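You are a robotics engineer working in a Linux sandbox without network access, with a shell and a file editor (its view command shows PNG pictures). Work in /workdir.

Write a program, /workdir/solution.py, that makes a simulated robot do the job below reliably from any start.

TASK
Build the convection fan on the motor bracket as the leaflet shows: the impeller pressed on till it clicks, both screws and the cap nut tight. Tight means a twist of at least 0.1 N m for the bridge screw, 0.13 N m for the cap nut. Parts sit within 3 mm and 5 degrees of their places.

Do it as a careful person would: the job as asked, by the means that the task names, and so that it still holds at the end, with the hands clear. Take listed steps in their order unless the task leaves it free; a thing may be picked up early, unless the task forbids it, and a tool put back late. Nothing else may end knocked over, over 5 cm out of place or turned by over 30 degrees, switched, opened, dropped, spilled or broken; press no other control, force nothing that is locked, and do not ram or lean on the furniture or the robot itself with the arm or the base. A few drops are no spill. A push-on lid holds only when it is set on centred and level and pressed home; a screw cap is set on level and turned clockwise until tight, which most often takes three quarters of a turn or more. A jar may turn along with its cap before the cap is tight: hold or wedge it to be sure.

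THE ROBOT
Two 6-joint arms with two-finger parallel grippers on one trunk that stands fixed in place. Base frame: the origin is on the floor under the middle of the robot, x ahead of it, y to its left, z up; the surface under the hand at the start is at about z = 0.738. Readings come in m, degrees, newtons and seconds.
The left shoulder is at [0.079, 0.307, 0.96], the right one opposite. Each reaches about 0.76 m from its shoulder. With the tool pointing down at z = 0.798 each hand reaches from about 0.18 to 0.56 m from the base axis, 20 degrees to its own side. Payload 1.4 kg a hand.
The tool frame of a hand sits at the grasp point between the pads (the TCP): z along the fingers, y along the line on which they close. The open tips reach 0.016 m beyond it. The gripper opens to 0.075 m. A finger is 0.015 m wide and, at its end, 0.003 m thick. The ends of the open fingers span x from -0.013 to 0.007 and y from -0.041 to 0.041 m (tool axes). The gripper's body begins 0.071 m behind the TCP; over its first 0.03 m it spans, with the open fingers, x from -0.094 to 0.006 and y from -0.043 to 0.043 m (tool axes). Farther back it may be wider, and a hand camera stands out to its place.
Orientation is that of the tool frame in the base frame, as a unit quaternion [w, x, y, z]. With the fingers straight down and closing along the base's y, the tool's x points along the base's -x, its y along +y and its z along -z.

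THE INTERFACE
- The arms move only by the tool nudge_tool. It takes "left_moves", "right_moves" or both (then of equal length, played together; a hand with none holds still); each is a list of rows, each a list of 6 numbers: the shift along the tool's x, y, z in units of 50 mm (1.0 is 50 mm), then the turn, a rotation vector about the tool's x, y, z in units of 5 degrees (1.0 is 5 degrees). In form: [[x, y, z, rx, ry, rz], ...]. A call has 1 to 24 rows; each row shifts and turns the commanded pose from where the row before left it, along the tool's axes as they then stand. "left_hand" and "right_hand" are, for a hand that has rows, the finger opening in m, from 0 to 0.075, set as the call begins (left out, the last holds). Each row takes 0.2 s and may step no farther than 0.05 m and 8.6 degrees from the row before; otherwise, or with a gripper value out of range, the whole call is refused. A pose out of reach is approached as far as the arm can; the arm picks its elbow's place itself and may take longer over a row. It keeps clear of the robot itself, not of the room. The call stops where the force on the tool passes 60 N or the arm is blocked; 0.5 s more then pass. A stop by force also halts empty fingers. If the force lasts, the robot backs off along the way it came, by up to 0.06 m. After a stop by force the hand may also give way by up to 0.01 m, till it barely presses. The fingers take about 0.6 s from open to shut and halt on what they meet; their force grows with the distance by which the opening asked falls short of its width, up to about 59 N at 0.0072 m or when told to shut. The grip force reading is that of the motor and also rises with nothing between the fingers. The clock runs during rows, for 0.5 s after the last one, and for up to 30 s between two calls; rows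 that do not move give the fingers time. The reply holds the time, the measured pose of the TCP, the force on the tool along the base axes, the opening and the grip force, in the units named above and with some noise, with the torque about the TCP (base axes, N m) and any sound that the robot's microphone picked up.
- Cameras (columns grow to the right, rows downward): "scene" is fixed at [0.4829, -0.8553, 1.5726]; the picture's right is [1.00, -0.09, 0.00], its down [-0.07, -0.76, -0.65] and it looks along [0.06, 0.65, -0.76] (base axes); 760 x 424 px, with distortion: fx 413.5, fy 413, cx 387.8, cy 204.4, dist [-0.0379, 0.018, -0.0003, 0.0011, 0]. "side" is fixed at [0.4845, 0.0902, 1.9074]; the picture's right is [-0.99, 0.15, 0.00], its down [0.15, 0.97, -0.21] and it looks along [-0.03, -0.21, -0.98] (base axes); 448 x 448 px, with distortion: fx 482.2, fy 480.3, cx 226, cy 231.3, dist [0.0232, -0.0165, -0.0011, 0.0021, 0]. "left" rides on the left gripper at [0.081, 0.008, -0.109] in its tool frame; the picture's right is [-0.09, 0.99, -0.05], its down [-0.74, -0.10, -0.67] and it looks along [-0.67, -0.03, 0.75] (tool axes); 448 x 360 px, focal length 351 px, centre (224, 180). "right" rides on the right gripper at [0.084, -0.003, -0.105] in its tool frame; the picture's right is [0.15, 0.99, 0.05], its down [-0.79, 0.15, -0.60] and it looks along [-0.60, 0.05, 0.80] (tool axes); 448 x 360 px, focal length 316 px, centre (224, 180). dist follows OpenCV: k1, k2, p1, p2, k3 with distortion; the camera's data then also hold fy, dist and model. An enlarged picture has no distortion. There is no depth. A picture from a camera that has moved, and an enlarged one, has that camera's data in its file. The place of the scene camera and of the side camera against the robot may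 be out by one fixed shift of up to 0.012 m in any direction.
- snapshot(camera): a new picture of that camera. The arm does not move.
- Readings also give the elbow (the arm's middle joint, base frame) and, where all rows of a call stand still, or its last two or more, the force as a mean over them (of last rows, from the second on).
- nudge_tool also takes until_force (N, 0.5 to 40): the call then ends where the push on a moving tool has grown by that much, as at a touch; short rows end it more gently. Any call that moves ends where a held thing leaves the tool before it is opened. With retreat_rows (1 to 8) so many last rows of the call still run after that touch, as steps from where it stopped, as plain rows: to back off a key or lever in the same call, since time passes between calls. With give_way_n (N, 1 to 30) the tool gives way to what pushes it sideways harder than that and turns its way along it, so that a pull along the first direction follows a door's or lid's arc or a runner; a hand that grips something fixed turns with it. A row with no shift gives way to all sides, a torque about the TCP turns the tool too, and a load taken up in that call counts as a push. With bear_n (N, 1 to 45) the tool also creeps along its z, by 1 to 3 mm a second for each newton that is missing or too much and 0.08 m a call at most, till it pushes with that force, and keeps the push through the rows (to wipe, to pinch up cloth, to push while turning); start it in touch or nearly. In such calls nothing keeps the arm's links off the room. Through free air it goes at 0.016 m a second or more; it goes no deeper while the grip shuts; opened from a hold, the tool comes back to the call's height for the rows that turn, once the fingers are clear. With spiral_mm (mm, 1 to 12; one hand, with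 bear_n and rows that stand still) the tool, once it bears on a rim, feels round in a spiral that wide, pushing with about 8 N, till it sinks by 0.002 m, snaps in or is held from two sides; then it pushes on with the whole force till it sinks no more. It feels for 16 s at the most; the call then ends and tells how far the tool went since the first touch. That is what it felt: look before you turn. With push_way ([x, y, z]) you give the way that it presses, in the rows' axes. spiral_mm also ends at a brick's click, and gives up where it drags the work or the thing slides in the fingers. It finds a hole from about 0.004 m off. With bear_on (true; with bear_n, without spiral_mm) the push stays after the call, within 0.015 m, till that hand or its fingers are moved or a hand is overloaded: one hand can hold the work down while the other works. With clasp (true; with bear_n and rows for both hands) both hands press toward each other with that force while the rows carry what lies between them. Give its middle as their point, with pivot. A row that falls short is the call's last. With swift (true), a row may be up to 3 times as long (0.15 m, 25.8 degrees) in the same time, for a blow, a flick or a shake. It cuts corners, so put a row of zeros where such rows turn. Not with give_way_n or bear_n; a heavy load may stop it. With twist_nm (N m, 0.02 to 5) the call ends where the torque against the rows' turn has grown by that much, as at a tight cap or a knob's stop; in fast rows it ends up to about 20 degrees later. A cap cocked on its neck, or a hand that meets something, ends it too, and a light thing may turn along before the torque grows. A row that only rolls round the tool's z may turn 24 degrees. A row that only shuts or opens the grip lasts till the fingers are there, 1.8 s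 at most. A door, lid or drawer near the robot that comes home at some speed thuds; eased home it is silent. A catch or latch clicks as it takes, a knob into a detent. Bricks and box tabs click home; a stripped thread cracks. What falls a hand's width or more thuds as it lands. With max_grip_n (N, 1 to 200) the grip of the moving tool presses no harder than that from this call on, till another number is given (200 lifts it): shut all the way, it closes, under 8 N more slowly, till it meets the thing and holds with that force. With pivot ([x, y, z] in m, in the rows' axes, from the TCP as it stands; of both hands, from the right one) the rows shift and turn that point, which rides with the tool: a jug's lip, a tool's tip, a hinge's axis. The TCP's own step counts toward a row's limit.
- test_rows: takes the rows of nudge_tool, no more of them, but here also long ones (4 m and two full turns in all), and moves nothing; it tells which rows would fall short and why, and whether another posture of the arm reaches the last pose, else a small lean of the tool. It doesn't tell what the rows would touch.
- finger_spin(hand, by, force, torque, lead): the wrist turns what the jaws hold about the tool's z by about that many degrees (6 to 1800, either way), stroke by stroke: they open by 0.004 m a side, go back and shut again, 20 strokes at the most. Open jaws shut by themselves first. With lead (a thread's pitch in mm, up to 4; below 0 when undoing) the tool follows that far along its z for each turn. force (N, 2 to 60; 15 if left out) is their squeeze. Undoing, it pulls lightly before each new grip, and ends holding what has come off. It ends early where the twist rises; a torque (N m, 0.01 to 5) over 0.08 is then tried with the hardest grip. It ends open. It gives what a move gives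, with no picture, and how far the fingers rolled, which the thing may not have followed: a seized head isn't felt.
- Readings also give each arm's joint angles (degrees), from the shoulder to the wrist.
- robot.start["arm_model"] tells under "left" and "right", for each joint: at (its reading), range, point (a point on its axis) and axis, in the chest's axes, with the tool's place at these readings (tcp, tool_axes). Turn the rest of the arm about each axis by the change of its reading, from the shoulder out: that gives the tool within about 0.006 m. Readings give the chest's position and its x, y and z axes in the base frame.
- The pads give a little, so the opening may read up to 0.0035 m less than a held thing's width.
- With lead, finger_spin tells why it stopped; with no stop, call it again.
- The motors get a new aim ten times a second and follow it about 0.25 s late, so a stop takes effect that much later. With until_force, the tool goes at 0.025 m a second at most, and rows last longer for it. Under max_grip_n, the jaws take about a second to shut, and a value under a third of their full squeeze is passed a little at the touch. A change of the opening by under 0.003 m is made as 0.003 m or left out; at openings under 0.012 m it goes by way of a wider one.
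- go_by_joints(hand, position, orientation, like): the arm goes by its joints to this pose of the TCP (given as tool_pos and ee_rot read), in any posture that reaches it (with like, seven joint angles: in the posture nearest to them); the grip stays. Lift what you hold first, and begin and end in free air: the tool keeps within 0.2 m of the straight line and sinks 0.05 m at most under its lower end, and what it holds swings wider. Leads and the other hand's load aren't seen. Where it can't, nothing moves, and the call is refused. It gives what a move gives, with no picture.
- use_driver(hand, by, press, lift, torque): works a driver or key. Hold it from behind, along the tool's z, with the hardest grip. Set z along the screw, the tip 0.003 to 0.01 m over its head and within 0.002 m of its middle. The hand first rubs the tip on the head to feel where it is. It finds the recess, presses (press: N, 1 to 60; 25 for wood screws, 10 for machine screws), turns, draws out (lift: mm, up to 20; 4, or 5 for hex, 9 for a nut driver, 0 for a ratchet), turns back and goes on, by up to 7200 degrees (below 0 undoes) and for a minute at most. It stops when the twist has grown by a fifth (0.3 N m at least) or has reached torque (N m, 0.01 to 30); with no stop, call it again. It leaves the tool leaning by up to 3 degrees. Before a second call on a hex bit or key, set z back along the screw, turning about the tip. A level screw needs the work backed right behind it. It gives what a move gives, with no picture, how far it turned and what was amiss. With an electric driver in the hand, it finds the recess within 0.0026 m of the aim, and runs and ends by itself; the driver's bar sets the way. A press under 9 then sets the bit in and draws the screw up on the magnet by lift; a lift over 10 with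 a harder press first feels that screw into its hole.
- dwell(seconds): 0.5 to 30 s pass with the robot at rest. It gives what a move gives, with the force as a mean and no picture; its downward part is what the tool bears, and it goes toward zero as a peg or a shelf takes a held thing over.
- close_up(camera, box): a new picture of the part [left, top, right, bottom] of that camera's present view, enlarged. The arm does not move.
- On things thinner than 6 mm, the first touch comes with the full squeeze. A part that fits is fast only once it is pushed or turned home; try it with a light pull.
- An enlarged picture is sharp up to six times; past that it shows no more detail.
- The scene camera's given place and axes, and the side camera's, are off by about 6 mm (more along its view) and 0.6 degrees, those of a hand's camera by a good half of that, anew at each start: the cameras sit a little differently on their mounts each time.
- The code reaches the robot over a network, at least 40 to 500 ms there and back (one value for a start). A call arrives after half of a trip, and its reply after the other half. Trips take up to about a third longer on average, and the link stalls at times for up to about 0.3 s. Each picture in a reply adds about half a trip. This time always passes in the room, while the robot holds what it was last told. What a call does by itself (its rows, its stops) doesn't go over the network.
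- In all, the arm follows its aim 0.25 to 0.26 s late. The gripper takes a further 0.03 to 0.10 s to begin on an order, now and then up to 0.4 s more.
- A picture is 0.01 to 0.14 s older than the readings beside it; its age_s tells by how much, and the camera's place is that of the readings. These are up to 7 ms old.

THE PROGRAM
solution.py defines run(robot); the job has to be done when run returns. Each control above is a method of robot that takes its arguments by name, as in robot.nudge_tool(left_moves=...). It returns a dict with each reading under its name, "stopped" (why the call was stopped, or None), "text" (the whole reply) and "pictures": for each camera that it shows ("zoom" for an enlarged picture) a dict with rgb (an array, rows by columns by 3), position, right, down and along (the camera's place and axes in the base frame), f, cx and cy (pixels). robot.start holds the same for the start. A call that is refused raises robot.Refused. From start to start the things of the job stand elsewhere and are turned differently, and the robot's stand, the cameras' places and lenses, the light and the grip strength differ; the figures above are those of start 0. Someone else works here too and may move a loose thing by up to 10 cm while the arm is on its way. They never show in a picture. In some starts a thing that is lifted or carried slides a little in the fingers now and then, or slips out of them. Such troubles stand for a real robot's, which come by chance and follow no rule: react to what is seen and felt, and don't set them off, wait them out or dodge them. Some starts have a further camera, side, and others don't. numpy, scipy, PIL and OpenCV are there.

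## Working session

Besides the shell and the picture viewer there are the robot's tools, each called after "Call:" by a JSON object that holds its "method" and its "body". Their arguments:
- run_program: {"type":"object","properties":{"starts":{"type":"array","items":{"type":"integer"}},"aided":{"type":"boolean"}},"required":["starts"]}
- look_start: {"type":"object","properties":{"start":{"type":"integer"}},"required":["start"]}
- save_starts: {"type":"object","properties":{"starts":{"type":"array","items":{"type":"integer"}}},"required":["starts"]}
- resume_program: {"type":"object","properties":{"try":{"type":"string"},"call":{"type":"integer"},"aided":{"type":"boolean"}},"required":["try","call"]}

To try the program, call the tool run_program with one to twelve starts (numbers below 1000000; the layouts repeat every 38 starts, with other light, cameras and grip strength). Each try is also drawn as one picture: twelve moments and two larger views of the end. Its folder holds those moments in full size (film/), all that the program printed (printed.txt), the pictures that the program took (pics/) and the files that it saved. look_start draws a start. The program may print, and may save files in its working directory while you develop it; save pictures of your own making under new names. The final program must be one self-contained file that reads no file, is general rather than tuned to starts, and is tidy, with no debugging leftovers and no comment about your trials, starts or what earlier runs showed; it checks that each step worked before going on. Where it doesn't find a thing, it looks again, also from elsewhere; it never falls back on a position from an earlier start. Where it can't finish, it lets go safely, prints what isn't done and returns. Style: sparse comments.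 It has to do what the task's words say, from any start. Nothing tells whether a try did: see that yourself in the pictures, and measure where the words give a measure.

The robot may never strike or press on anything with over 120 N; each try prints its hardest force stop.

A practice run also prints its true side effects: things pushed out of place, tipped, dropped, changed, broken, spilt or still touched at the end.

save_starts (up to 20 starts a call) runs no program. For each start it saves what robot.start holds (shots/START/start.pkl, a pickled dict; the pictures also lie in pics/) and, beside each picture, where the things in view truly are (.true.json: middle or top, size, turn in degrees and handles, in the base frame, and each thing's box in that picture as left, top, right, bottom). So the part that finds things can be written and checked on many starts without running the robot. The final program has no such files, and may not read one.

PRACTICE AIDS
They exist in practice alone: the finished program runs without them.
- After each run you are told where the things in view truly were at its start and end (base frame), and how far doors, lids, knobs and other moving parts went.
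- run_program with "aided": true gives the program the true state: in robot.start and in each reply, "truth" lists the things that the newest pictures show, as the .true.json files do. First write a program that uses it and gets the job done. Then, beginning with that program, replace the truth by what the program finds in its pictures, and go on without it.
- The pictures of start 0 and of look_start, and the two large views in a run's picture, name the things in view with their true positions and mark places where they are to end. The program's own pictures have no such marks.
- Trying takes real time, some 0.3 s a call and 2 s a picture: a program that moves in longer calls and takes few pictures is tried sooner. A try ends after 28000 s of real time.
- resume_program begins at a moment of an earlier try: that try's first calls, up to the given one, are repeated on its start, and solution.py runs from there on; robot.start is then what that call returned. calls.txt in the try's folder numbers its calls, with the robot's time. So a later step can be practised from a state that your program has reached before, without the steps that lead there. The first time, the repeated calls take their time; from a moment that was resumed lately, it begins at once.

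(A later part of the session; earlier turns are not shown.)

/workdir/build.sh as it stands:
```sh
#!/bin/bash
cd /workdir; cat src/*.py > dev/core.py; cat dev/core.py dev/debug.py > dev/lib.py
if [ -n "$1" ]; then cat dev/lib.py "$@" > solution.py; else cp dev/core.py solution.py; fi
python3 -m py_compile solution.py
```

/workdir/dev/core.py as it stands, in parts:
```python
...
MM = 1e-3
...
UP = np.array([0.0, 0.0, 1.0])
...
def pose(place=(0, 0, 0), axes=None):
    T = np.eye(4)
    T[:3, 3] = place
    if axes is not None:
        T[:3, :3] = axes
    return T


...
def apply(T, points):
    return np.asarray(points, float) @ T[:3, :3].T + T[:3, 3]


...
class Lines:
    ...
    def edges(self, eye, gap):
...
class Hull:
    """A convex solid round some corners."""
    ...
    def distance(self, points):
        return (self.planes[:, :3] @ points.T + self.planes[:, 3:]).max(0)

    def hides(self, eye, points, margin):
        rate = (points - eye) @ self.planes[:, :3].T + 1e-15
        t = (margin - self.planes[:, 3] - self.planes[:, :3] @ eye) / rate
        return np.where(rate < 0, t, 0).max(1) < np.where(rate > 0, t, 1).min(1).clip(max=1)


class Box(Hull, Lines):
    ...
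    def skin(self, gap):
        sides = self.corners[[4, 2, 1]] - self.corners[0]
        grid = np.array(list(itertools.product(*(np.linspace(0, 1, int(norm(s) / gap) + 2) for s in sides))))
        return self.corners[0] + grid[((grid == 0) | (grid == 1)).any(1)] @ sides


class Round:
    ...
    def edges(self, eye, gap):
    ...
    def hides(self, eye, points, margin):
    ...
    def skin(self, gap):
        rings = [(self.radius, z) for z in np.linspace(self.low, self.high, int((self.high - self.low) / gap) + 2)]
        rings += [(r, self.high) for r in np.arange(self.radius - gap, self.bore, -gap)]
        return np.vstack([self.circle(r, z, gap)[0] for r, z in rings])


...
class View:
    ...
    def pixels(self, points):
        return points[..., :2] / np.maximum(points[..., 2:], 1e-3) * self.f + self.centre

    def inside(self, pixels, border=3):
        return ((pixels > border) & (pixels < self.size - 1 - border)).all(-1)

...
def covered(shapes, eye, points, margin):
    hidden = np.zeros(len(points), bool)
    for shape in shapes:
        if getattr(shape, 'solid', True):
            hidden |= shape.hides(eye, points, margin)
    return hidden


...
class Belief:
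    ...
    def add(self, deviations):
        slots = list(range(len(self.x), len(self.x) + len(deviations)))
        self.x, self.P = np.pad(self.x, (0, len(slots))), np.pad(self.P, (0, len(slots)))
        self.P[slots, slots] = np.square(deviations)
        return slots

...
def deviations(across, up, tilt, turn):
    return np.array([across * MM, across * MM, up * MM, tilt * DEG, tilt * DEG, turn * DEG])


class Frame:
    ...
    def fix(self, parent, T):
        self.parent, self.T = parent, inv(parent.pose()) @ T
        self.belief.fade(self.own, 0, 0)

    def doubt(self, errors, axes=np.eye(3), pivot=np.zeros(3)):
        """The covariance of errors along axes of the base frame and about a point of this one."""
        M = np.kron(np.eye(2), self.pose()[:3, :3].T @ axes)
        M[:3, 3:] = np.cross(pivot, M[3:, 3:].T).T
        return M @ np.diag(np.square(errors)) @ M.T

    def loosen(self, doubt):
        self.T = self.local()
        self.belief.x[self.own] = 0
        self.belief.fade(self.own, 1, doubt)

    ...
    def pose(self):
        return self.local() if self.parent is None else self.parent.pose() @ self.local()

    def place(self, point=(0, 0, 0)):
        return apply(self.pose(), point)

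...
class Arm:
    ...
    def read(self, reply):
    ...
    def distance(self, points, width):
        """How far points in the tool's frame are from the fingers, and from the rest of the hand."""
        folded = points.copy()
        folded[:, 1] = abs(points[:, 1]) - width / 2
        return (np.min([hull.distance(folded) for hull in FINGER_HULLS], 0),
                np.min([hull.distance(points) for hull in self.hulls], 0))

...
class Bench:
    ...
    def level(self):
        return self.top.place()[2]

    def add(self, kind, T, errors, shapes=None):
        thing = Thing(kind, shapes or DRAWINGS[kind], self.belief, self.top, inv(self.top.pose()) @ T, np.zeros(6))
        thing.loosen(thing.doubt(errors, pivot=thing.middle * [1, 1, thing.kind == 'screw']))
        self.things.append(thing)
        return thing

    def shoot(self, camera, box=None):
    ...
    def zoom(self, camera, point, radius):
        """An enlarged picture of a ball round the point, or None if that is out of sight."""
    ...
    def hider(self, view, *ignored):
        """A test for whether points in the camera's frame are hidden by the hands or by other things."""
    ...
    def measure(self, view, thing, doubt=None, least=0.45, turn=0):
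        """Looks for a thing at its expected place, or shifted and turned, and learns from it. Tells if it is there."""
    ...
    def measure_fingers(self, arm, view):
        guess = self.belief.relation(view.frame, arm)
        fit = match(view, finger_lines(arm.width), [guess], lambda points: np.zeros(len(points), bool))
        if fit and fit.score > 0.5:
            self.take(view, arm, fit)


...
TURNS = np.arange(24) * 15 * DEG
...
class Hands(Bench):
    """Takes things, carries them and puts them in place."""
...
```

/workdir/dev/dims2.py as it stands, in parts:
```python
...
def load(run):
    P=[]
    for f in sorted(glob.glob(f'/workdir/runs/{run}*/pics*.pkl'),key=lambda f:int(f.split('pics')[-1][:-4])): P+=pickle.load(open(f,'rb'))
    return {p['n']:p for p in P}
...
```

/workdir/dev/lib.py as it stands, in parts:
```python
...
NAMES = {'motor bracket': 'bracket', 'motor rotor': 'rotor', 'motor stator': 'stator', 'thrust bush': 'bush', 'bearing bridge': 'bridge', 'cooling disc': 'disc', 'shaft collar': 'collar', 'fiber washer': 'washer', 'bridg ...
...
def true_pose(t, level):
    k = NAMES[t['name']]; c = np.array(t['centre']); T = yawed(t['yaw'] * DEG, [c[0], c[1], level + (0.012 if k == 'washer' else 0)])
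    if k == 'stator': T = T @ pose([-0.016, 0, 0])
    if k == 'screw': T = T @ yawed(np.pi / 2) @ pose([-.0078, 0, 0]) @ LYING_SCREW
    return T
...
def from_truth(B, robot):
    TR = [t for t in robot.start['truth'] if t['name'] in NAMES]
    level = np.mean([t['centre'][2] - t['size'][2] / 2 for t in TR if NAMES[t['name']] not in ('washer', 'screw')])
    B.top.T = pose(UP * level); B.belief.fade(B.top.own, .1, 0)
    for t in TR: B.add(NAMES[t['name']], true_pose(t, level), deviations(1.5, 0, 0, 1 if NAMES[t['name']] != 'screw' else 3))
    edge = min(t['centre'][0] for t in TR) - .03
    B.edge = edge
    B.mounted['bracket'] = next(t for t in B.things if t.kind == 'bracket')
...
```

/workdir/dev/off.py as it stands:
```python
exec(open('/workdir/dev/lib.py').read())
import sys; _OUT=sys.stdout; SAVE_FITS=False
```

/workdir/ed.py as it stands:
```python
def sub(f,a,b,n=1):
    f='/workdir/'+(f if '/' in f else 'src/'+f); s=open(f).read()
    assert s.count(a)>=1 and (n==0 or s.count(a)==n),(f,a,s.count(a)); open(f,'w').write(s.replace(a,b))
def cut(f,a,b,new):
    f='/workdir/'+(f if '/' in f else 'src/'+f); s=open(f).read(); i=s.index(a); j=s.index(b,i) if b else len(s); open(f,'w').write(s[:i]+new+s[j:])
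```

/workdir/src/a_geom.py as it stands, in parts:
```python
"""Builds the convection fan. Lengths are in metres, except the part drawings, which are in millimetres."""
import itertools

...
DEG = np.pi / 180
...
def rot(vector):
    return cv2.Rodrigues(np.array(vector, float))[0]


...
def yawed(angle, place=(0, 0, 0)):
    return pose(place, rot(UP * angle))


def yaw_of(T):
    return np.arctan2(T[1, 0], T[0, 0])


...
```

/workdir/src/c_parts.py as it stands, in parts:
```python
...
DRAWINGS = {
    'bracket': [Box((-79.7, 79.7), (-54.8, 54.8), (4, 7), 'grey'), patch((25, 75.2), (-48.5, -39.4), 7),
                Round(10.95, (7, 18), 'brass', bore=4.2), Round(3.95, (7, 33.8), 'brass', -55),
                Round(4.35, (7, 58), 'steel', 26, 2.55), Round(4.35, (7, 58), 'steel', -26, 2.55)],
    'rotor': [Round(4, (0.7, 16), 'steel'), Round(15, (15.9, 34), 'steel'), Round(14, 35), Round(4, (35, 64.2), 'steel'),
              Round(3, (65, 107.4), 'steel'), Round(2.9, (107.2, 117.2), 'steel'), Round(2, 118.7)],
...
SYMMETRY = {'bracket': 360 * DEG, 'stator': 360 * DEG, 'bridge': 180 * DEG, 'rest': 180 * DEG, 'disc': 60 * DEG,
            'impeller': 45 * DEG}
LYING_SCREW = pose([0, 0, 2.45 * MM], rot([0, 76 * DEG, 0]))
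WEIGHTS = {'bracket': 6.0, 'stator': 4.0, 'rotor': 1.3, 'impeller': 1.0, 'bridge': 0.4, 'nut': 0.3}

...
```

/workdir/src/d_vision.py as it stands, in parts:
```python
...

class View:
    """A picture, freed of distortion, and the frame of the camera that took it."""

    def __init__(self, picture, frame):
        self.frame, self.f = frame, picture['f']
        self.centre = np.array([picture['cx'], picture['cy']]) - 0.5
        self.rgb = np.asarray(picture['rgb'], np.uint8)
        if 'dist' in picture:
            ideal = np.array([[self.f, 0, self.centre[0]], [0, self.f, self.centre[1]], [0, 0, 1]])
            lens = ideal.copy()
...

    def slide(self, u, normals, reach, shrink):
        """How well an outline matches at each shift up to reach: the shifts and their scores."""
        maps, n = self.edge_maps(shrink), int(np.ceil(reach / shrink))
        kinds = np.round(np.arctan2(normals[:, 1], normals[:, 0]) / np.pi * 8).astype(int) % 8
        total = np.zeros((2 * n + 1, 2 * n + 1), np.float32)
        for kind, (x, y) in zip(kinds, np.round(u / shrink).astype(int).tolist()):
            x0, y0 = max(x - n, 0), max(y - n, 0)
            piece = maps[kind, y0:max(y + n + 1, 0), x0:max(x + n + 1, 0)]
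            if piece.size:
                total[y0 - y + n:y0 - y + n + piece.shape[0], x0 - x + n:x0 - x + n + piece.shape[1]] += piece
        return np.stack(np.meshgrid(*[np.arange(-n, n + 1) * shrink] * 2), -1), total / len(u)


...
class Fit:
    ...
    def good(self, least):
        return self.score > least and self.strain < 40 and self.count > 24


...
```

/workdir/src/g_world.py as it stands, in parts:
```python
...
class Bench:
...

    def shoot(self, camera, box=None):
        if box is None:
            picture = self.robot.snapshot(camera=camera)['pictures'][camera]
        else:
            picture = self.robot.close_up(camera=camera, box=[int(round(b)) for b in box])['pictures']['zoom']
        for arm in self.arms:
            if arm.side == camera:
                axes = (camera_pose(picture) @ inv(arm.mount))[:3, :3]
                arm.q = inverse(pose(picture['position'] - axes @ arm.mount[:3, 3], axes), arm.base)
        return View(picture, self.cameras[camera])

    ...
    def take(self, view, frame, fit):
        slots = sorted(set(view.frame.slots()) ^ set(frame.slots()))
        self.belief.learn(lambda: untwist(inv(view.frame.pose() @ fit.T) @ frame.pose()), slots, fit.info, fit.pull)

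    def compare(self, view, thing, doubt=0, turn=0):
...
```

View /workdir/pics/m.png

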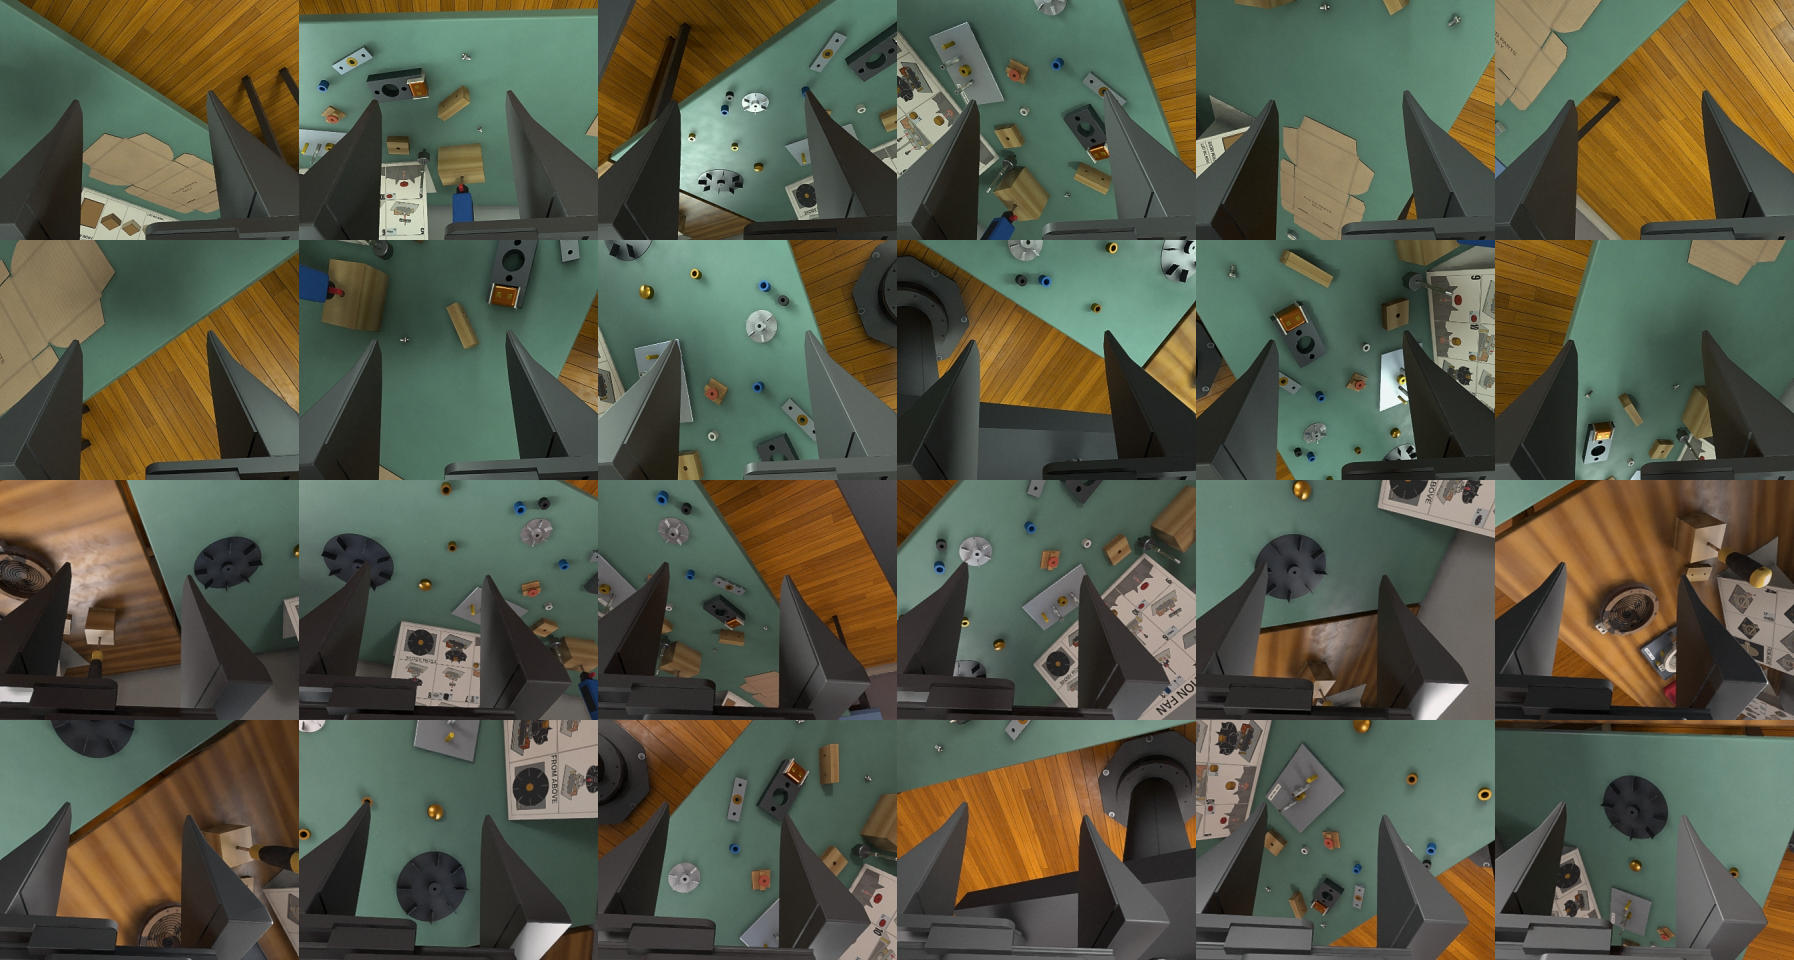

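```bash
cd /workdir && cat > dev/fake.py <<'E'
class Fake:
    Refused=RuntimeError
    def __init__(s,n):
        s.start,s.O=_pk.load(open(f'/workdir/runs/035_start{n}/survey.pkl','rb')); s.now={}; s.n=0
        for o in s.O:
            for p in o['pics']: p['rgb']=cv2.imdecode(p['rgb'],1)
            if o['cam'] not in('left','right'): s.now[o['cam']]=o
        s.stops=[o for o in s.O if o['cam'] in('left','right')]
        s.truth=list({(t['name'],tuple(np.round(t['centre'],2))):t for o in s.O for t in o['truth'] if t['name'] in NAMES}.values())
        s.start['truth']=s.truth
    def goto(s,B,o):
        s.now[o['cam']]=o; k=o['cam']=='right'; B.arms[k].read(o['replies'][k]); return B.arms[k]
    def snapshot(s,camera): s.n+=1; _N[0]+=1; return {'pictures':{camera:s.now[camera]['pics'][0]}}
    def close_up(s,camera,box):
        s.n+=1; _N[0]+=1; P=s.now[camera]['pics']; p=P[0]; h,w=p['rgb'].shape[:2]; k=w/(box[2]-box[0])
        q=dict(P[-1]); q.pop('dist',None); q.update(f=p['f']*k,cx=(p['cx']-box[0])*k,cy=(p['cy']-box[1])*k); im=np.zeros((h,w,3),np.uint8)
        for t in P:
            r=q['f']/t['f']; M=np.array([[r,0,q['cx']-.5-r*(t['cx']-.5)],[0,r,q['cy']-.5-r*(t['cy']-.5)]])
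            m=cv2.warpAffine(np.ones(t['rgb'].shape[:2],np.uint8),M,(w,h),flags=cv2.INTER_NEAREST)>0
            if m.any():
                src=cv2.GaussianBlur(t['rgb'],(0,0),.55*np.sqrt(1/r**2-1)) if r<.97 else t['rgb']
                im[m]=cv2.warpAffine(src,M,(w,h),flags=cv2.INTER_CUBIC,borderMode=cv2.BORDER_REPLICATE)[m]
        q['rgb']=im; return {'pictures':{'zoom':q}}
E
cat > /tmp/t.py <<'E'
exec(open('/workdir/dev/off.py').read()); exec(open('/workdir/dev/fake.py').read())
KEEP=False
def colours(v):
    c=np.log(cv2.GaussianBlur(v.rgb.astype(np.float32),(0,0),.7)+12); return np.dstack([c.mean(2),c[...,0]-c[...,1],c[...,2]-c[...,1]])
D=[];BN=[]
for n in (0,2,4,5,6,7,9,12):
    R=Fake(n); B=Hands(R); from_truth(B,R)
    if n==0: P=R.now['scene']['pics']; print([(round(P[0]['cx']-p['cx']*P[0]['f']/p['f'],1),round(P[0]['cy']-p['cy']*P[0]['f']/p['f'],1),round(p['f']/P[0]['f'],2),p['along']==P[0]['along']) for p in P[1::5]])
    w=next(t for t in B.things if t.kind=='washer'); B.add('rest',pose(-UP*.012)@w.pose(),deviations(1,0,0,8))
    def do(v,cam,things):
        c=colours(v); g=c[(c[...,1]<-.15)&(c[...,2]<0)]
        if len(g)<15000: return
        b=np.median(g,0); BN.append((n,cam,b,g.std(0)))
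        for t in sorted(things,key=lambda t:-t.size):
            if B.measure(v,t,least=.6):
                T=inv(v.frame.pose())@t.pose(); hid=B.hider(v,t)
                for s in t.shapes:
                    if s.solid and s.tone:
                        p=s.skin(max(2*MM,t.size/12)); e=inv(T)[:3,3]
                        k=~covered(t.shapes,e,p,-.03*MM)&s.hides(e,p+(p-e)*.3,-.6*MM); p=apply(T,p[k])
                        if len(p)<5: continue
                        p=p[~hid(p)]; u=v.pixels(p); u=u[v.inside(u)].round().astype(int)
                        if len(u)>5: D.append((n,cam,t.kind,s.tone,c[u[:,1],u[:,0]]-b,b))
    for cam in B.fixed:
        for t in sorted(B.things,key=lambda t:-t.size):
            v=B.zoom(cam,t.place(),.12)
            if v: do(v,cam,[t])
    for o in R.stops:
        A=R.goto(B,o); v=B.shoot(A.side); B.measure_fingers(A,v); do(v,A.side,B.things)
    print(n,[(c,np.median([b[2] for b in BN if b[:2]==(n,c)],0)) for c in B.cameras])
_pk.dump((D,BN),open('/tmp/col.pkl','wb'))
for key in sorted({d[2:4] for d in D},key=lambda k:k[::-1]):
    M=np.array([np.median(d[4],0) for d in D if d[2:4]==key]); print(f'{key[1]:7}{key[0]:13}',len(M),*np.percentile(M,[5,50,95],axis=0).T)
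E
time python3 /tmp/t.py
```

```text
[(122.5, 68.7, 5.86, array([ True,  True,  True])), (249.8, -2.6, 5.78, array([ True,  True,  True])), (249.3, 353.9, 5.74, array([ True,  True,  True])), (379.9, 283.3, 5.94, array([ True,  True,  True])), (505.8, 354.3, 5.72, array([ True,  True,  True]))]
0 [('left', np.float64(nan)), ('right', array([ 4.81, -0.19, -0.15], dtype=float32)), ('scene', array([ 4.91, -0.19, -0.14], dtype=float32)), ('side', array([ 4.97, -0.19, -0.14], dtype=float32))]
2 [('left', array([ 4.63, -0.28, -0.16], dtype=float32)), ('right', array([ 4.71, -0.31, -0.1 ], dtype=float32)), ('scene', array([ 4.56, -0.22, -0.14], dtype=float32)), ('side', array([ 4.75, -0.23, -0.12], dtype=float32))]
4 [('left', array([ 4.64, -0.3 , -0.24], dtype=float32)), ('right', array([ 4.65, -0.16, -0.14], dtype=float32)), ('scene', array([ 4.76, -0.19, -0.11], dtype=float32)), ('side', array([ 4.71, -0.18, -0.13], dtype=float32))]
5 [('left', np.float64(nan)), ('right', np.float64(nan)), ('scene', array([ 4.98, -0.27, -0.2 ], dtype=float32)), ('side', array([ 5.09, -0.21, -0.18], dtype=float32))]
6 [('left', array([ 4.43, -0.31, -0.17], dtype=float32)), ('right', array([ 4.75, -0.38, -0.18], dtype=float32)), ('scene', array([ 4.72, -0.22, -0.3 ], dtype=float32)), ('side', array([ 4.64, -0.38, -0.2 ], dtype=float32))]
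7 [('left', array([ 4.68, -0.3 , -0.15], dtype=float32)), ('right', array([ 4.66, -0.22, -0.11], dtype=float32)), ('scene', array([ 4.82, -0.26, -0.08], dtype=float32)), ('side', array([ 4.8 , -0.25, -0.05], dtype=float32))]
9 [('left', np.float64(nan)), ('right', np.float64(nan)), ('scene', array([ 5.  , -0.16, -0.15], dtype=float32)), ('side', array([ 5.01, -0.16, -0.12], dtype=float32))]
12 [('left', np.float64(nan)), ('right', array([ 4.79, -0.28, -0.01], dtype=float32)), ('scene', array([ 4.78, -0.29, -0.04], dtype=float32)), ('side', array([ 4.75, -0.33, -0.05], dtype=float32))]
black  collar        24 [-1.14 -0.89 -0.5 ] [0.08 0.12 0.23] [-0.02  0.07  0.19]
black  impeller      115 [-0.91 -0.65  0.24] [0.15 0.19 0.3 ] [0.08 0.2  0.3 ]
black  stator        141 [-1.01 -0.55 -0.01] [0.04 0.18 0.29] [0.01 0.12 0.24]
blue   long spacer   57 [-0.83 -0.48 -0.23] [-0.38 -0.17 -0.06] [0.31 0.47 0.61]
brass  bracket       100 [-0.58 -0.26  0.08] [0.33 0.42 0.49] [-0.9  -0.55 -0.18]
brass  nut           28 [-0.71 -0.39 -0.26] [0.34 0.41 0.51] [-0.95 -0.62 -0.45]
brass  short spacer  42 [-0.87 -0.63 -0.13] [0.21 0.29 0.41] [-0.81 -0.59 -0.34]
copper stator        57 [-0.81 -0.64 -0.27] [0.63 0.81 1.01] [-0.87 -0.36 -0.16]
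grey   bracket       78 [-0.02  0.21  0.5 ] [0.17 0.22 0.31] [0.05 0.16 0.29]
grey   bridge        64 [-0.09  0.21  0.55] [0.16 0.21 0.28] [0.05 0.13 0.25]
red    washer        39 [-0.3  -0.19  0.05] [0.79 0.92 1.08] [-0.21 -0.09  0.24]
steel  bracket       128 [-0.21  0.1   0.3 ] [0.2  0.24 0.31] [0.01 0.11 0.23]
steel  rotor         178 [-0.74 -0.31  0.44] [0.06 0.19 0.3 ] [-0.07  0.07  0.19]
steel  screw         45 [-0.36 -0.07  0.29] [0.07 0.21 0.29] [-0.04  0.06  0.15]
white  bush          21 [-0.    0.31  0.54] [0.17 0.22 0.3 ] [-0.02  0.14  0.18]
white  disc          369 [-0.08  0.32  0.63] [0.15 0.23 0.32] [0.04 0.14 0.26]
wood   rest          94 [-0.36 -0.09  0.09] [0.39 0.46 0.55] [-0.33 -0.21 -0.08]
numpy/_core/fromnumeric.py:3860: RuntimeWarning: Mean of empty slice.
  return _methods._mean(a, axis=axis, dtype=dtype,
numpy/_core/_methods.py:144: RuntimeWarning: invalid value encountered in scalar divide
  ret = ret.dtype.type(ret / rcount)

real	1m9.473s
user	1m14.516s
sys	0m3.366s
```

```bash
cd /workdir && python3 - <<'E'
import pickle,cv2,numpy as np
rows=[]
for n in (0,5,9,6):
    S,O=pickle.load(open(f'runs/035_start{n}/survey.pkl','rb'))
    H=[o for o in O if o['cam'] in('left','right')]
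    ims=[cv2.imdecode(o['pics'][0]['rgb'],1)[...,::-1] for o in [O[0],H[3],H[10],H[15]]]
    rows.append(np.hstack([cv2.resize(i,(round(i.shape[1]*290/i.shape[0]),290),interpolation=cv2.INTER_AREA) for i in ims]))
cv2.imwrite('pics/m.png',np.vstack(rows))
E
```

```text
(no output)
```

View /workdir/pics/m.png

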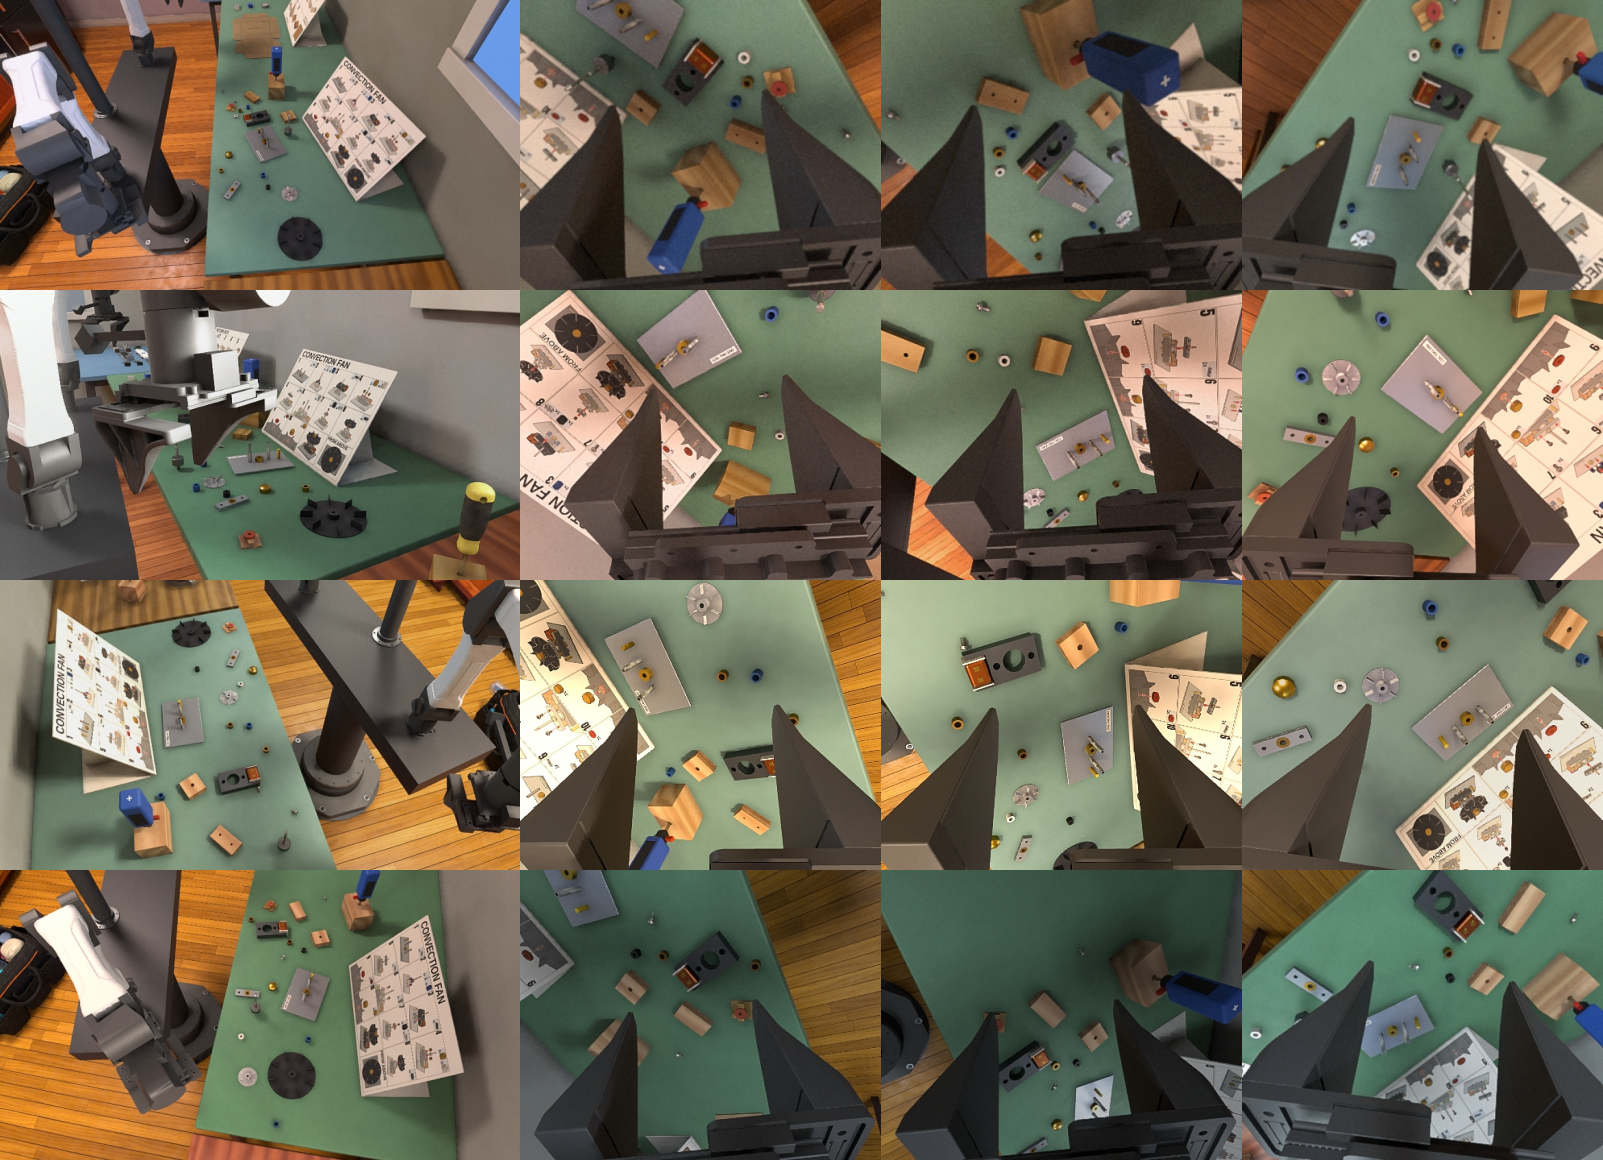

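```bash
cd /workdir && python3 - <<'E'
from ed import *
sub('d_vision.py',"""    def slide(self, u, normals, reach, shrink):""","""    def colours(self):
        \"\"\"Each pixel's lightness, greenness and warmth against those of the green bench round it.\"\"\"
        red, green, blue = cv2.split(np.log(self.soft - 13))
        colour = np.dstack([(red + green + blue) / 3, green - (red + blue) / 2, (red - blue) / 2])
        small = cv2.resize(colour, None, fx=0.25, fy=0.25, interpolation=cv2.INTER_AREA)
        bare = (small[..., 1] > 0.09) & (abs(small[..., 2]) < 0.17)
        usual = np.median(small[bare], 0) if bare.mean() > 0.02 else np.array([4.8, 0.2, 0], np.float32)
        bare = ((small[..., 1] > 0.62 * usual[1]) & (abs(small[..., 2] - usual[2]) < 0.12))[..., None]
        sums = cv2.GaussianBlur(np.dstack([small * bare, bare]), (0, 0), 10)
        ground = cv2.resize((sums[..., :3] + 0.02 * usual) / (sums[..., 3:] + 0.02), colour.shape[1::-1])
        colour -= ground
        colour[..., 1] /= ground[..., 1]
        return colour

    def slide(self, u, normals, reach, shrink):""")
s=open('/tmp/t.py').read()
s=s.replace("""c=colours(v); g=c[(c[...,1]<-.15)&(c[...,2]<0)]
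        if len(g)<15000: return
        b=np.median(g,0); BN.append((n,cam,b,g.std(0)))""","""c=v.colours(); b=0
        G=np.array(list(itertools.product(np.arange(.37,.55,.006),np.arange(-.35,-.02,.006),[B.level()]))); p=apply(inv(v.frame.pose()),G); p=p[~B.hider(v)(p)]; u=v.pixels(p); u=u[v.inside(u)].round().astype(int)
        if len(u)>50: D.append((n,cam,'bench','bench',c[u[:,1],u[:,0]],0))""").replace("    print(n,[(c,","    #").replace("if n==0:","if 0:")
s=s.replace("*np.percentile(M,[5,50,95],axis=0).T)","*np.percentile(M,[5,50,95],axis=0).T,' px',*np.percentile(np.vstack([d[4] for d in D if d[2:4]==key]),[10,90],axis=0).T)")
open('/tmp/t.py','w').write(s)
E
./build.sh; python3 /tmp/t.py
```

```text
bench  bench         320 [-0.    0.01  0.05] [-0.02  0.    0.02] [-0. -0.  0.]  px [-0.07  0.06] [-0.07  0.05] [-0.01  0.01]
black  collar        32 [-1.11 -0.88 -0.59] [-1.09 -0.57 -0.3 ] [0.   0.04 0.08]  px [-1.27 -0.58] [-1.23  0.05] [-0.01  0.09]
black  impeller      159 [-0.87 -0.62  0.08] [-1.56 -1.12 -0.81] [-0.03  0.02  0.07]  px [-0.85 -0.19] [-1.54 -0.85] [-0.03  0.06]
black  stator        205 [-0.94 -0.49 -0.  ] [-1.19 -0.74 -0.11] [-0.03  0.03  0.09]  px [-1.02 -0.13] [-1.21  0.03] [-0.03  0.07]
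blue   long spacer   70 [-0.82 -0.49 -0.26] [-1.43 -0.78 -0.07] [-0.42 -0.31 -0.21]  px [-0.87 -0.09] [-1.41 -0.16] [-0.43 -0.2 ]
brass  bracket       137 [-0.51 -0.24  0.07] [-0.43  0.42  2.5 ] [0.3  0.51 0.7 ]  px [-0.52  0.12] [-0.45  2.17] [0.28 0.73]
brass  nut           34 [-0.72 -0.45 -0.28] [-0.    0.52  2.38] [0.43 0.54 0.63]  px [-0.88  0.18] [-0.09  2.14] [0.26 0.72]
brass  short spacer  52 [-0.85 -0.63 -0.24] [0.08 0.85 1.6 ] [0.36 0.45 0.61]  px [-0.95 -0.13] [0.05 1.92] [0.26 0.62]
copper stator        85 [-0.76 -0.54 -0.26] [-1.88 -1.02  0.32] [0.43 0.63 0.81]  px [-1.06 -0.13] [-1.83  0.28] [0.27 0.83]
grey   bracket       111 [0.01 0.23 0.45] [-1.45 -1.04 -0.73] [-0.04  0.03  0.09]  px [0.01 0.46] [-1.4  -0.76] [-0.03  0.08]
grey   bridge        86 [-0.11  0.16  0.49] [-1.41 -0.95 -0.63] [-0.01  0.04  0.1 ]  px [-0.42  0.46] [-1.29 -0.18] [-0.02  0.25]
red    washer        47 [-0.3  -0.19  0.04] [-3.92 -2.21 -1.54] [0.36 0.51 0.63]  px [-0.44 -0.04] [-3.43 -1.54] [0.4  0.59]
steel  bracket       177 [-0.19  0.11  0.34] [-1.27 -0.95 -0.67] [0.01 0.07 0.12]  px [-0.25  0.37] [-1.22 -0.66] [0.01 0.12]
steel  rotor         241 [-0.59 -0.24  0.53] [-1.15 -0.62 -0.04] [-0.01  0.05  0.15]  px [-0.65  0.12] [-1.11  0.02] [-0.01  0.11]
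steel  screw         89 [-0.37 -0.07  0.37] [-0.99 -0.73 -0.14] [0.01 0.07 0.15]  px [-0.46  0.38] [-1.03 -0.14] [0.02 0.13]
white  bush          27 [-0.04  0.28  0.56] [-1.15 -0.85 -0.58] [0.02 0.06 0.13]  px [-0.21  0.73] [-1.12 -0.53] [0.02 0.11]
white  disc          574 [-0.18  0.28  0.59] [-1.46 -1.03 -0.74] [-0.02  0.05  0.11]  px [-0.04  0.52] [-1.42 -0.78] [-0.    0.09]
wood   rest          122 [-0.32 -0.08  0.09] [-1.11 -0.55 -0.33] [0.25 0.34 0.42]  px [-0.36  0.14] [-1.12 -0.34] [0.23 0.42]
```

```bash
cd /workdir && python3 - <<'E'
from ed import *
sub('d_vision.py',"""    def colours(self):
        \"\"\"Each pixel's lightness, greenness and warmth against those of the green bench round it.\"\"\"
""","""    def tones(self):
        \"\"\"For each tone, the pixels that have it, judged against the green bench round them.\"\"\"
""")
sub('d_vision.py',"""        return colour

""","""        tones = {tone: cv2.inRange(colour, *zip(*ranges)) > 0 for tone, ranges in TONES.items()}
        tones['steel'] |= tones['black']
        return tones

""")
sub('d_vision.py',"""class View:
""","""# The ranges of lightness, greenness and warmth against the bench.
TONES = {'bench': ((-0.45, 0.3), (-0.3, 0.9), (-0.08, 0.08)), 'black': ((-9, -0.3), (-2.5, 0.1), (-0.12, 0.14)),
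         'grey': ((-0.2, 9), (-2.2, -0.45), (-0.12, 0.16)), 'white': ((-0.15, 9), (-2.2, -0.4), (-0.1, 0.18)),
         'steel': ((-9, 9), (-2.2, -0.3), (-0.1, 0.2)), 'blue': ((-9, 9), (-9, 9), (-9, -0.14)),
         'brass': ((-9, 9), (-0.3, 9), (0.22, 9)), 'copper': ((-9, 9), (-9, 0.4), (0.25, 9)),
         'red': ((-0.7, 9), (-9, -1.3), (0.25, 9)), 'wood': ((-0.7, 9), (-1.5, -0.1), (0.16, 0.5))}


class View:
""")
sub('g_world.py',"""    def shoot(self""","""    def forget(self, thing):
        self.things.remove(thing)
        if thing.own[-1] == len(self.belief.x) - 1:
            self.belief.x, self.belief.P = self.belief.x[:-6], self.belief.P[:-6, :-6]

    def shoot(self""")
sub('c_parts.py',"""WEIGHTS =""","""RINGS = ('long spacer', 'short spacer', 'bush', 'collar')
WEIGHTS =""")
E
cat > src/k_find.py <<'E'
# ---------------------------------------------------------------- finding things

def probes(kind):
    """Points well inside a part, and their tones."""
    shapes = [shape for shape in DRAWINGS[kind] if shape.solid and shape.tone]
    skins = [shape.skin(3 * MM) for shape in shapes]
    points = np.vstack([0.75 * skin + 0.25 * skin.mean(0) for skin in skins])
    tones = np.concatenate([[shape.tone] * len(skin) for shape, skin in zip(shapes, skins)])
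    chosen = np.random.default_rng(0).permutation(len(points))[:48]
    return points[chosen], tones[chosen]


def in_reach(points):
    return (points[:, 0] > 0.17) & (np.hypot(points[:, 0] - 0.08, abs(points[:, 1]) - 0.2) < 0.75)


class Finder(Hands):
    """Surveys the bench and finds parts by their colours and edges."""

    def tone_share(self, view, tones, points, names):
        """The share of points, along the last but one axis, that show their tone."""
        u = view.pixels(apply(inv(view.frame.pose()), points))
        x, y = np.moveaxis(u.round().clip(0, view.size - 1).astype(int), -1, 0)
        names = np.broadcast_to(names, x.shape[-1])
        return sum(tones[name][y[..., names == name], x[..., names == name]].sum(-1) for name in set(names)) / len(names)

    def candidates(self, view, tones, kind, attitude):
        """Poses at which a part could lie, by the colours alone, each with a score."""
        C, (points, names) = view.frame.pose(), probes(kind)
        points = apply(attitude, points)
        middle = points.mean(0)
        size = norm(points - middle, axis=1).max()
        step = max(2, int(0.3 * min(size, 2.2 * points.std(0)[:2].min()) * view.f / (C[2, 3] - self.level())))
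        pixels = np.mgrid[4:view.size[0] - 4:step, 4:view.size[1] - 4:step].reshape(2, -1).T
        rays = np.column_stack([(pixels - view.centre) / view.f, np.ones(len(pixels))]) @ C[:3, :3].T
        spots = C[:3, 3] + rays * (self.level() + middle[2] - C[2, 3]) / np.minimum(rays[:, 2:], -0.05)
        spots = spots[in_reach(spots)]
        spots = spots[self.tone_share(view, tones, spots[:, None] + (points - middle)[:12] / 2, names[:12]) > 0.2]
        if len(spots):
            spots = spots[~self.hider(view)(apply(inv(C), spots))]
        period = SYMMETRY.get(kind, 0) if abs(attitude[2, 2]) > 0.9 else 2 * np.pi
        turns = np.arange(0, period if period > 3 else 1e-3, 30 * DEG if size < 0.02 else 15 * DEG)
        scores = np.zeros((len(turns), len(spots)))
        for row, turn in zip(scores, turns):
            offsets = (points - middle) @ rot(UP * turn).T
            row += self.tone_share(view, tones, spots[:, None] + offsets, names)
            row -= 0.6 * self.tone_share(view, tones, spots[:, None] + offsets * 2.4, names)
        ring = np.column_stack([np.cos(TURNS), np.sin(TURNS), 0 * TURNS]) * (1.4 * size + 8 * MM)
        score = scores.max(0) + np.minimum(self.tone_share(view, tones, spots[:, None] + ring, 'bench') - 0.4, 0)
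        found = []
        while len(found) < 4 and score.max(initial=0) > 0.42:
            k = score.argmax()
            found.append((score[k], yawed(turns[scores[:, k].argmax()], spots[k]) @ pose(-middle) @ attitude))
            score[norm(spots - spots[k], axis=1) < 1.5 * size] = 0
        return found

    def overlap(self, thing):
        """The share of a thing that would lie within others."""
        points, inside = apply(thing.pose(), probes(thing.kind)[0]), 0
        for other in self.things:
            if other is not thing:
                inside += Hull(other.skin / MM).distance(apply(inv(other.pose()), points)) < 0
        return np.mean(inside)

    def confirm(self, camera, kind, T, attitude):
        """Takes an enlarged picture of a candidate, and adds the part if its edges and colours are there."""
        thing = self.add(kind, T, np.zeros(6))
        view = self.zoom(camera, thing.place(thing.middle), 1.3 * thing.size + 0.01) if self.overlap(thing) < 0.4 else None
        if view:
            thing.fix(view.frame, T)
            fit = self.compare(view, thing, thing.doubt(deviations(2 + 50 * thing.size, 3, 1, 5), pivot=thing.middle), np.pi)
            if fit:
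                thing.fix(self.top, view.frame.pose() @ fit.T)
                points, names = probes(kind)
                colour = self.tone_share(view, view.tones(), apply(thing.pose(), points), names)
                say('confirm', camera, kind, thing.place() / MM, f'{fit.score:.2f} {fit.share:.2f} {fit.count} {colour:.2f} {self.overlap(thing):.2f}')
                if fit.good(0.55) and fit.share > 0.7 and colour > 0.55 and self.overlap(thing) < 0.2:
                    T = thing.pose() @ inv(attitude)
                    thing.fix(self.top, yawed(yaw_of(T), [*T[:2, 3], self.level()]) @ attitude)
                    thing.loosen(thing.doubt(deviations(100, 0.1, 0.1, 20)))
                    self.take(view, thing, fit)
                    return thing
        self.forget(thing)
        return None

    def missing(self):
        return PARTS - Counter(thing.kind for thing in self.things)

    def spot(self, camera, view):
        """Looks for all missing parts in a picture."""
        tones = view.tones()
        for kind in self.missing():
            found = [(score, T, attitude) for attitude in attitudes(kind)
                     for score, T in self.candidates(view, tones, kind, attitude)]
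            for score, T, attitude in sorted(found, key=lambda entry: -entry[0])[:self.missing()[kind] + 2]:
                if self.missing()[kind]:
                    say('cand', kind, T[:3, 3] / MM, round(score, 2))
                    self.confirm(camera, kind, T, attitude)

PARTS = Counter({'bracket': 1, 'impeller': 1, 'stator': 1, 'disc': 1, 'bridge': 1, 'rotor': 1, 'nut': 1, 'washer': 1, 'rest': 1,
                 'long spacer': 2, 'short spacer': 2, 'bush': 1, 'collar': 1, 'screw': 2})
def attitudes(kind):
    return {'screw': [LYING_SCREW], 'washer': [pose(UP * 0.012)]}.get(kind, [np.eye(4)])
E
sed -i 's/^import itertools$/import itertools\nfrom collections import Counter/' src/a_geom.py
./build.sh; cat > /tmp/t.py <<'E'
exec(open('/workdir/dev/off.py').read()); exec(open('/workdir/dev/fake.py').read())
KEEP=False; LOG=[]
def say(*a): LOG.append(a)
for n in map(int,sys.argv[1:]):
    R=Fake(n); B=Hands(R); t0=_time.time(); LOG.clear()
    lev=np.mean([t['centre'][2]-t['size'][2]/2 for t in R.truth if NAMES[t['name']] not in('washer','screw')])
    TP=[(NAMES[t['name']],true_pose(t,lev)) for t in R.truth]; TP+=[('rest',T) for k,T in TP if k=='washer']
    def err(k,p): return min(norm((T[:3,3]-p)[:2]) for kk,T in TP if kk==k)
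    for cam in B.fixed[:1]:
        for y in (-.1,.15,-.35,.4,-.55):
            v=B.zoom(cam,np.array([.5,y,.74]),.18)
            if v and B.missing(): B.spot(cam,v)
    print(n,'after scene',dict(B.missing()),R.n,round(_time.time()-t0))
    for k in (1,2,3,8,7,10,13,14,15,20,19,22,23):
        A=R.goto(B,R.stops[k]); v=B.shoot(A.side); B.measure_fingers(A,v)
        ok=[B.measure(v,t,least=.55) for t in sorted(B.things,key=lambda t:-t.size) if t.size>.03]
        if any(ok): B.spot(A.side,v)
    print(n,'end',dict(B.missing()),R.n,round(_time.time()-t0),'level',(B.level()-lev)/MM,[(t.kind,round(err(t.kind,t.place())/MM)) for t in B.things if err(t.kind,t.place())>.012])
    for a,b in zip(LOG,LOG[1:]):
        if b[0]=='confirm':
            e=err(b[2],b[3]*MM); sc=float(b[4].split()[0])
            if (e<.03 and (sc<.65 or float(b[4].split()[3])<.7)) or (e>=.03 and sc>.35): print('   ','TRUE ' if e<.03 else 'false',b[1],b[2],a[3],b[4])
E
python3 /tmp/t.py 0 2 4 5 > /tmp/a & python3 /tmp/t.py 6 7 9 12 > /tmp/b; wait; cat /tmp/a /tmp/b
```

```text
Traceback (most recent call last):
  File "/tmp/t.py", line 12, in <module>
    if v and B.missing(): B.spot(cam,v)
             ^^^^^^^^^
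AttributeError: 'Hands' object has no attribute 'missing'
Traceback (most recent call last):
  File "/tmp/t.py", line 12, in <module>
    if v and B.missing(): B.spot(cam,v)
             ^^^^^^^^^
AttributeError: 'Hands' object has no attribute 'missing'
```

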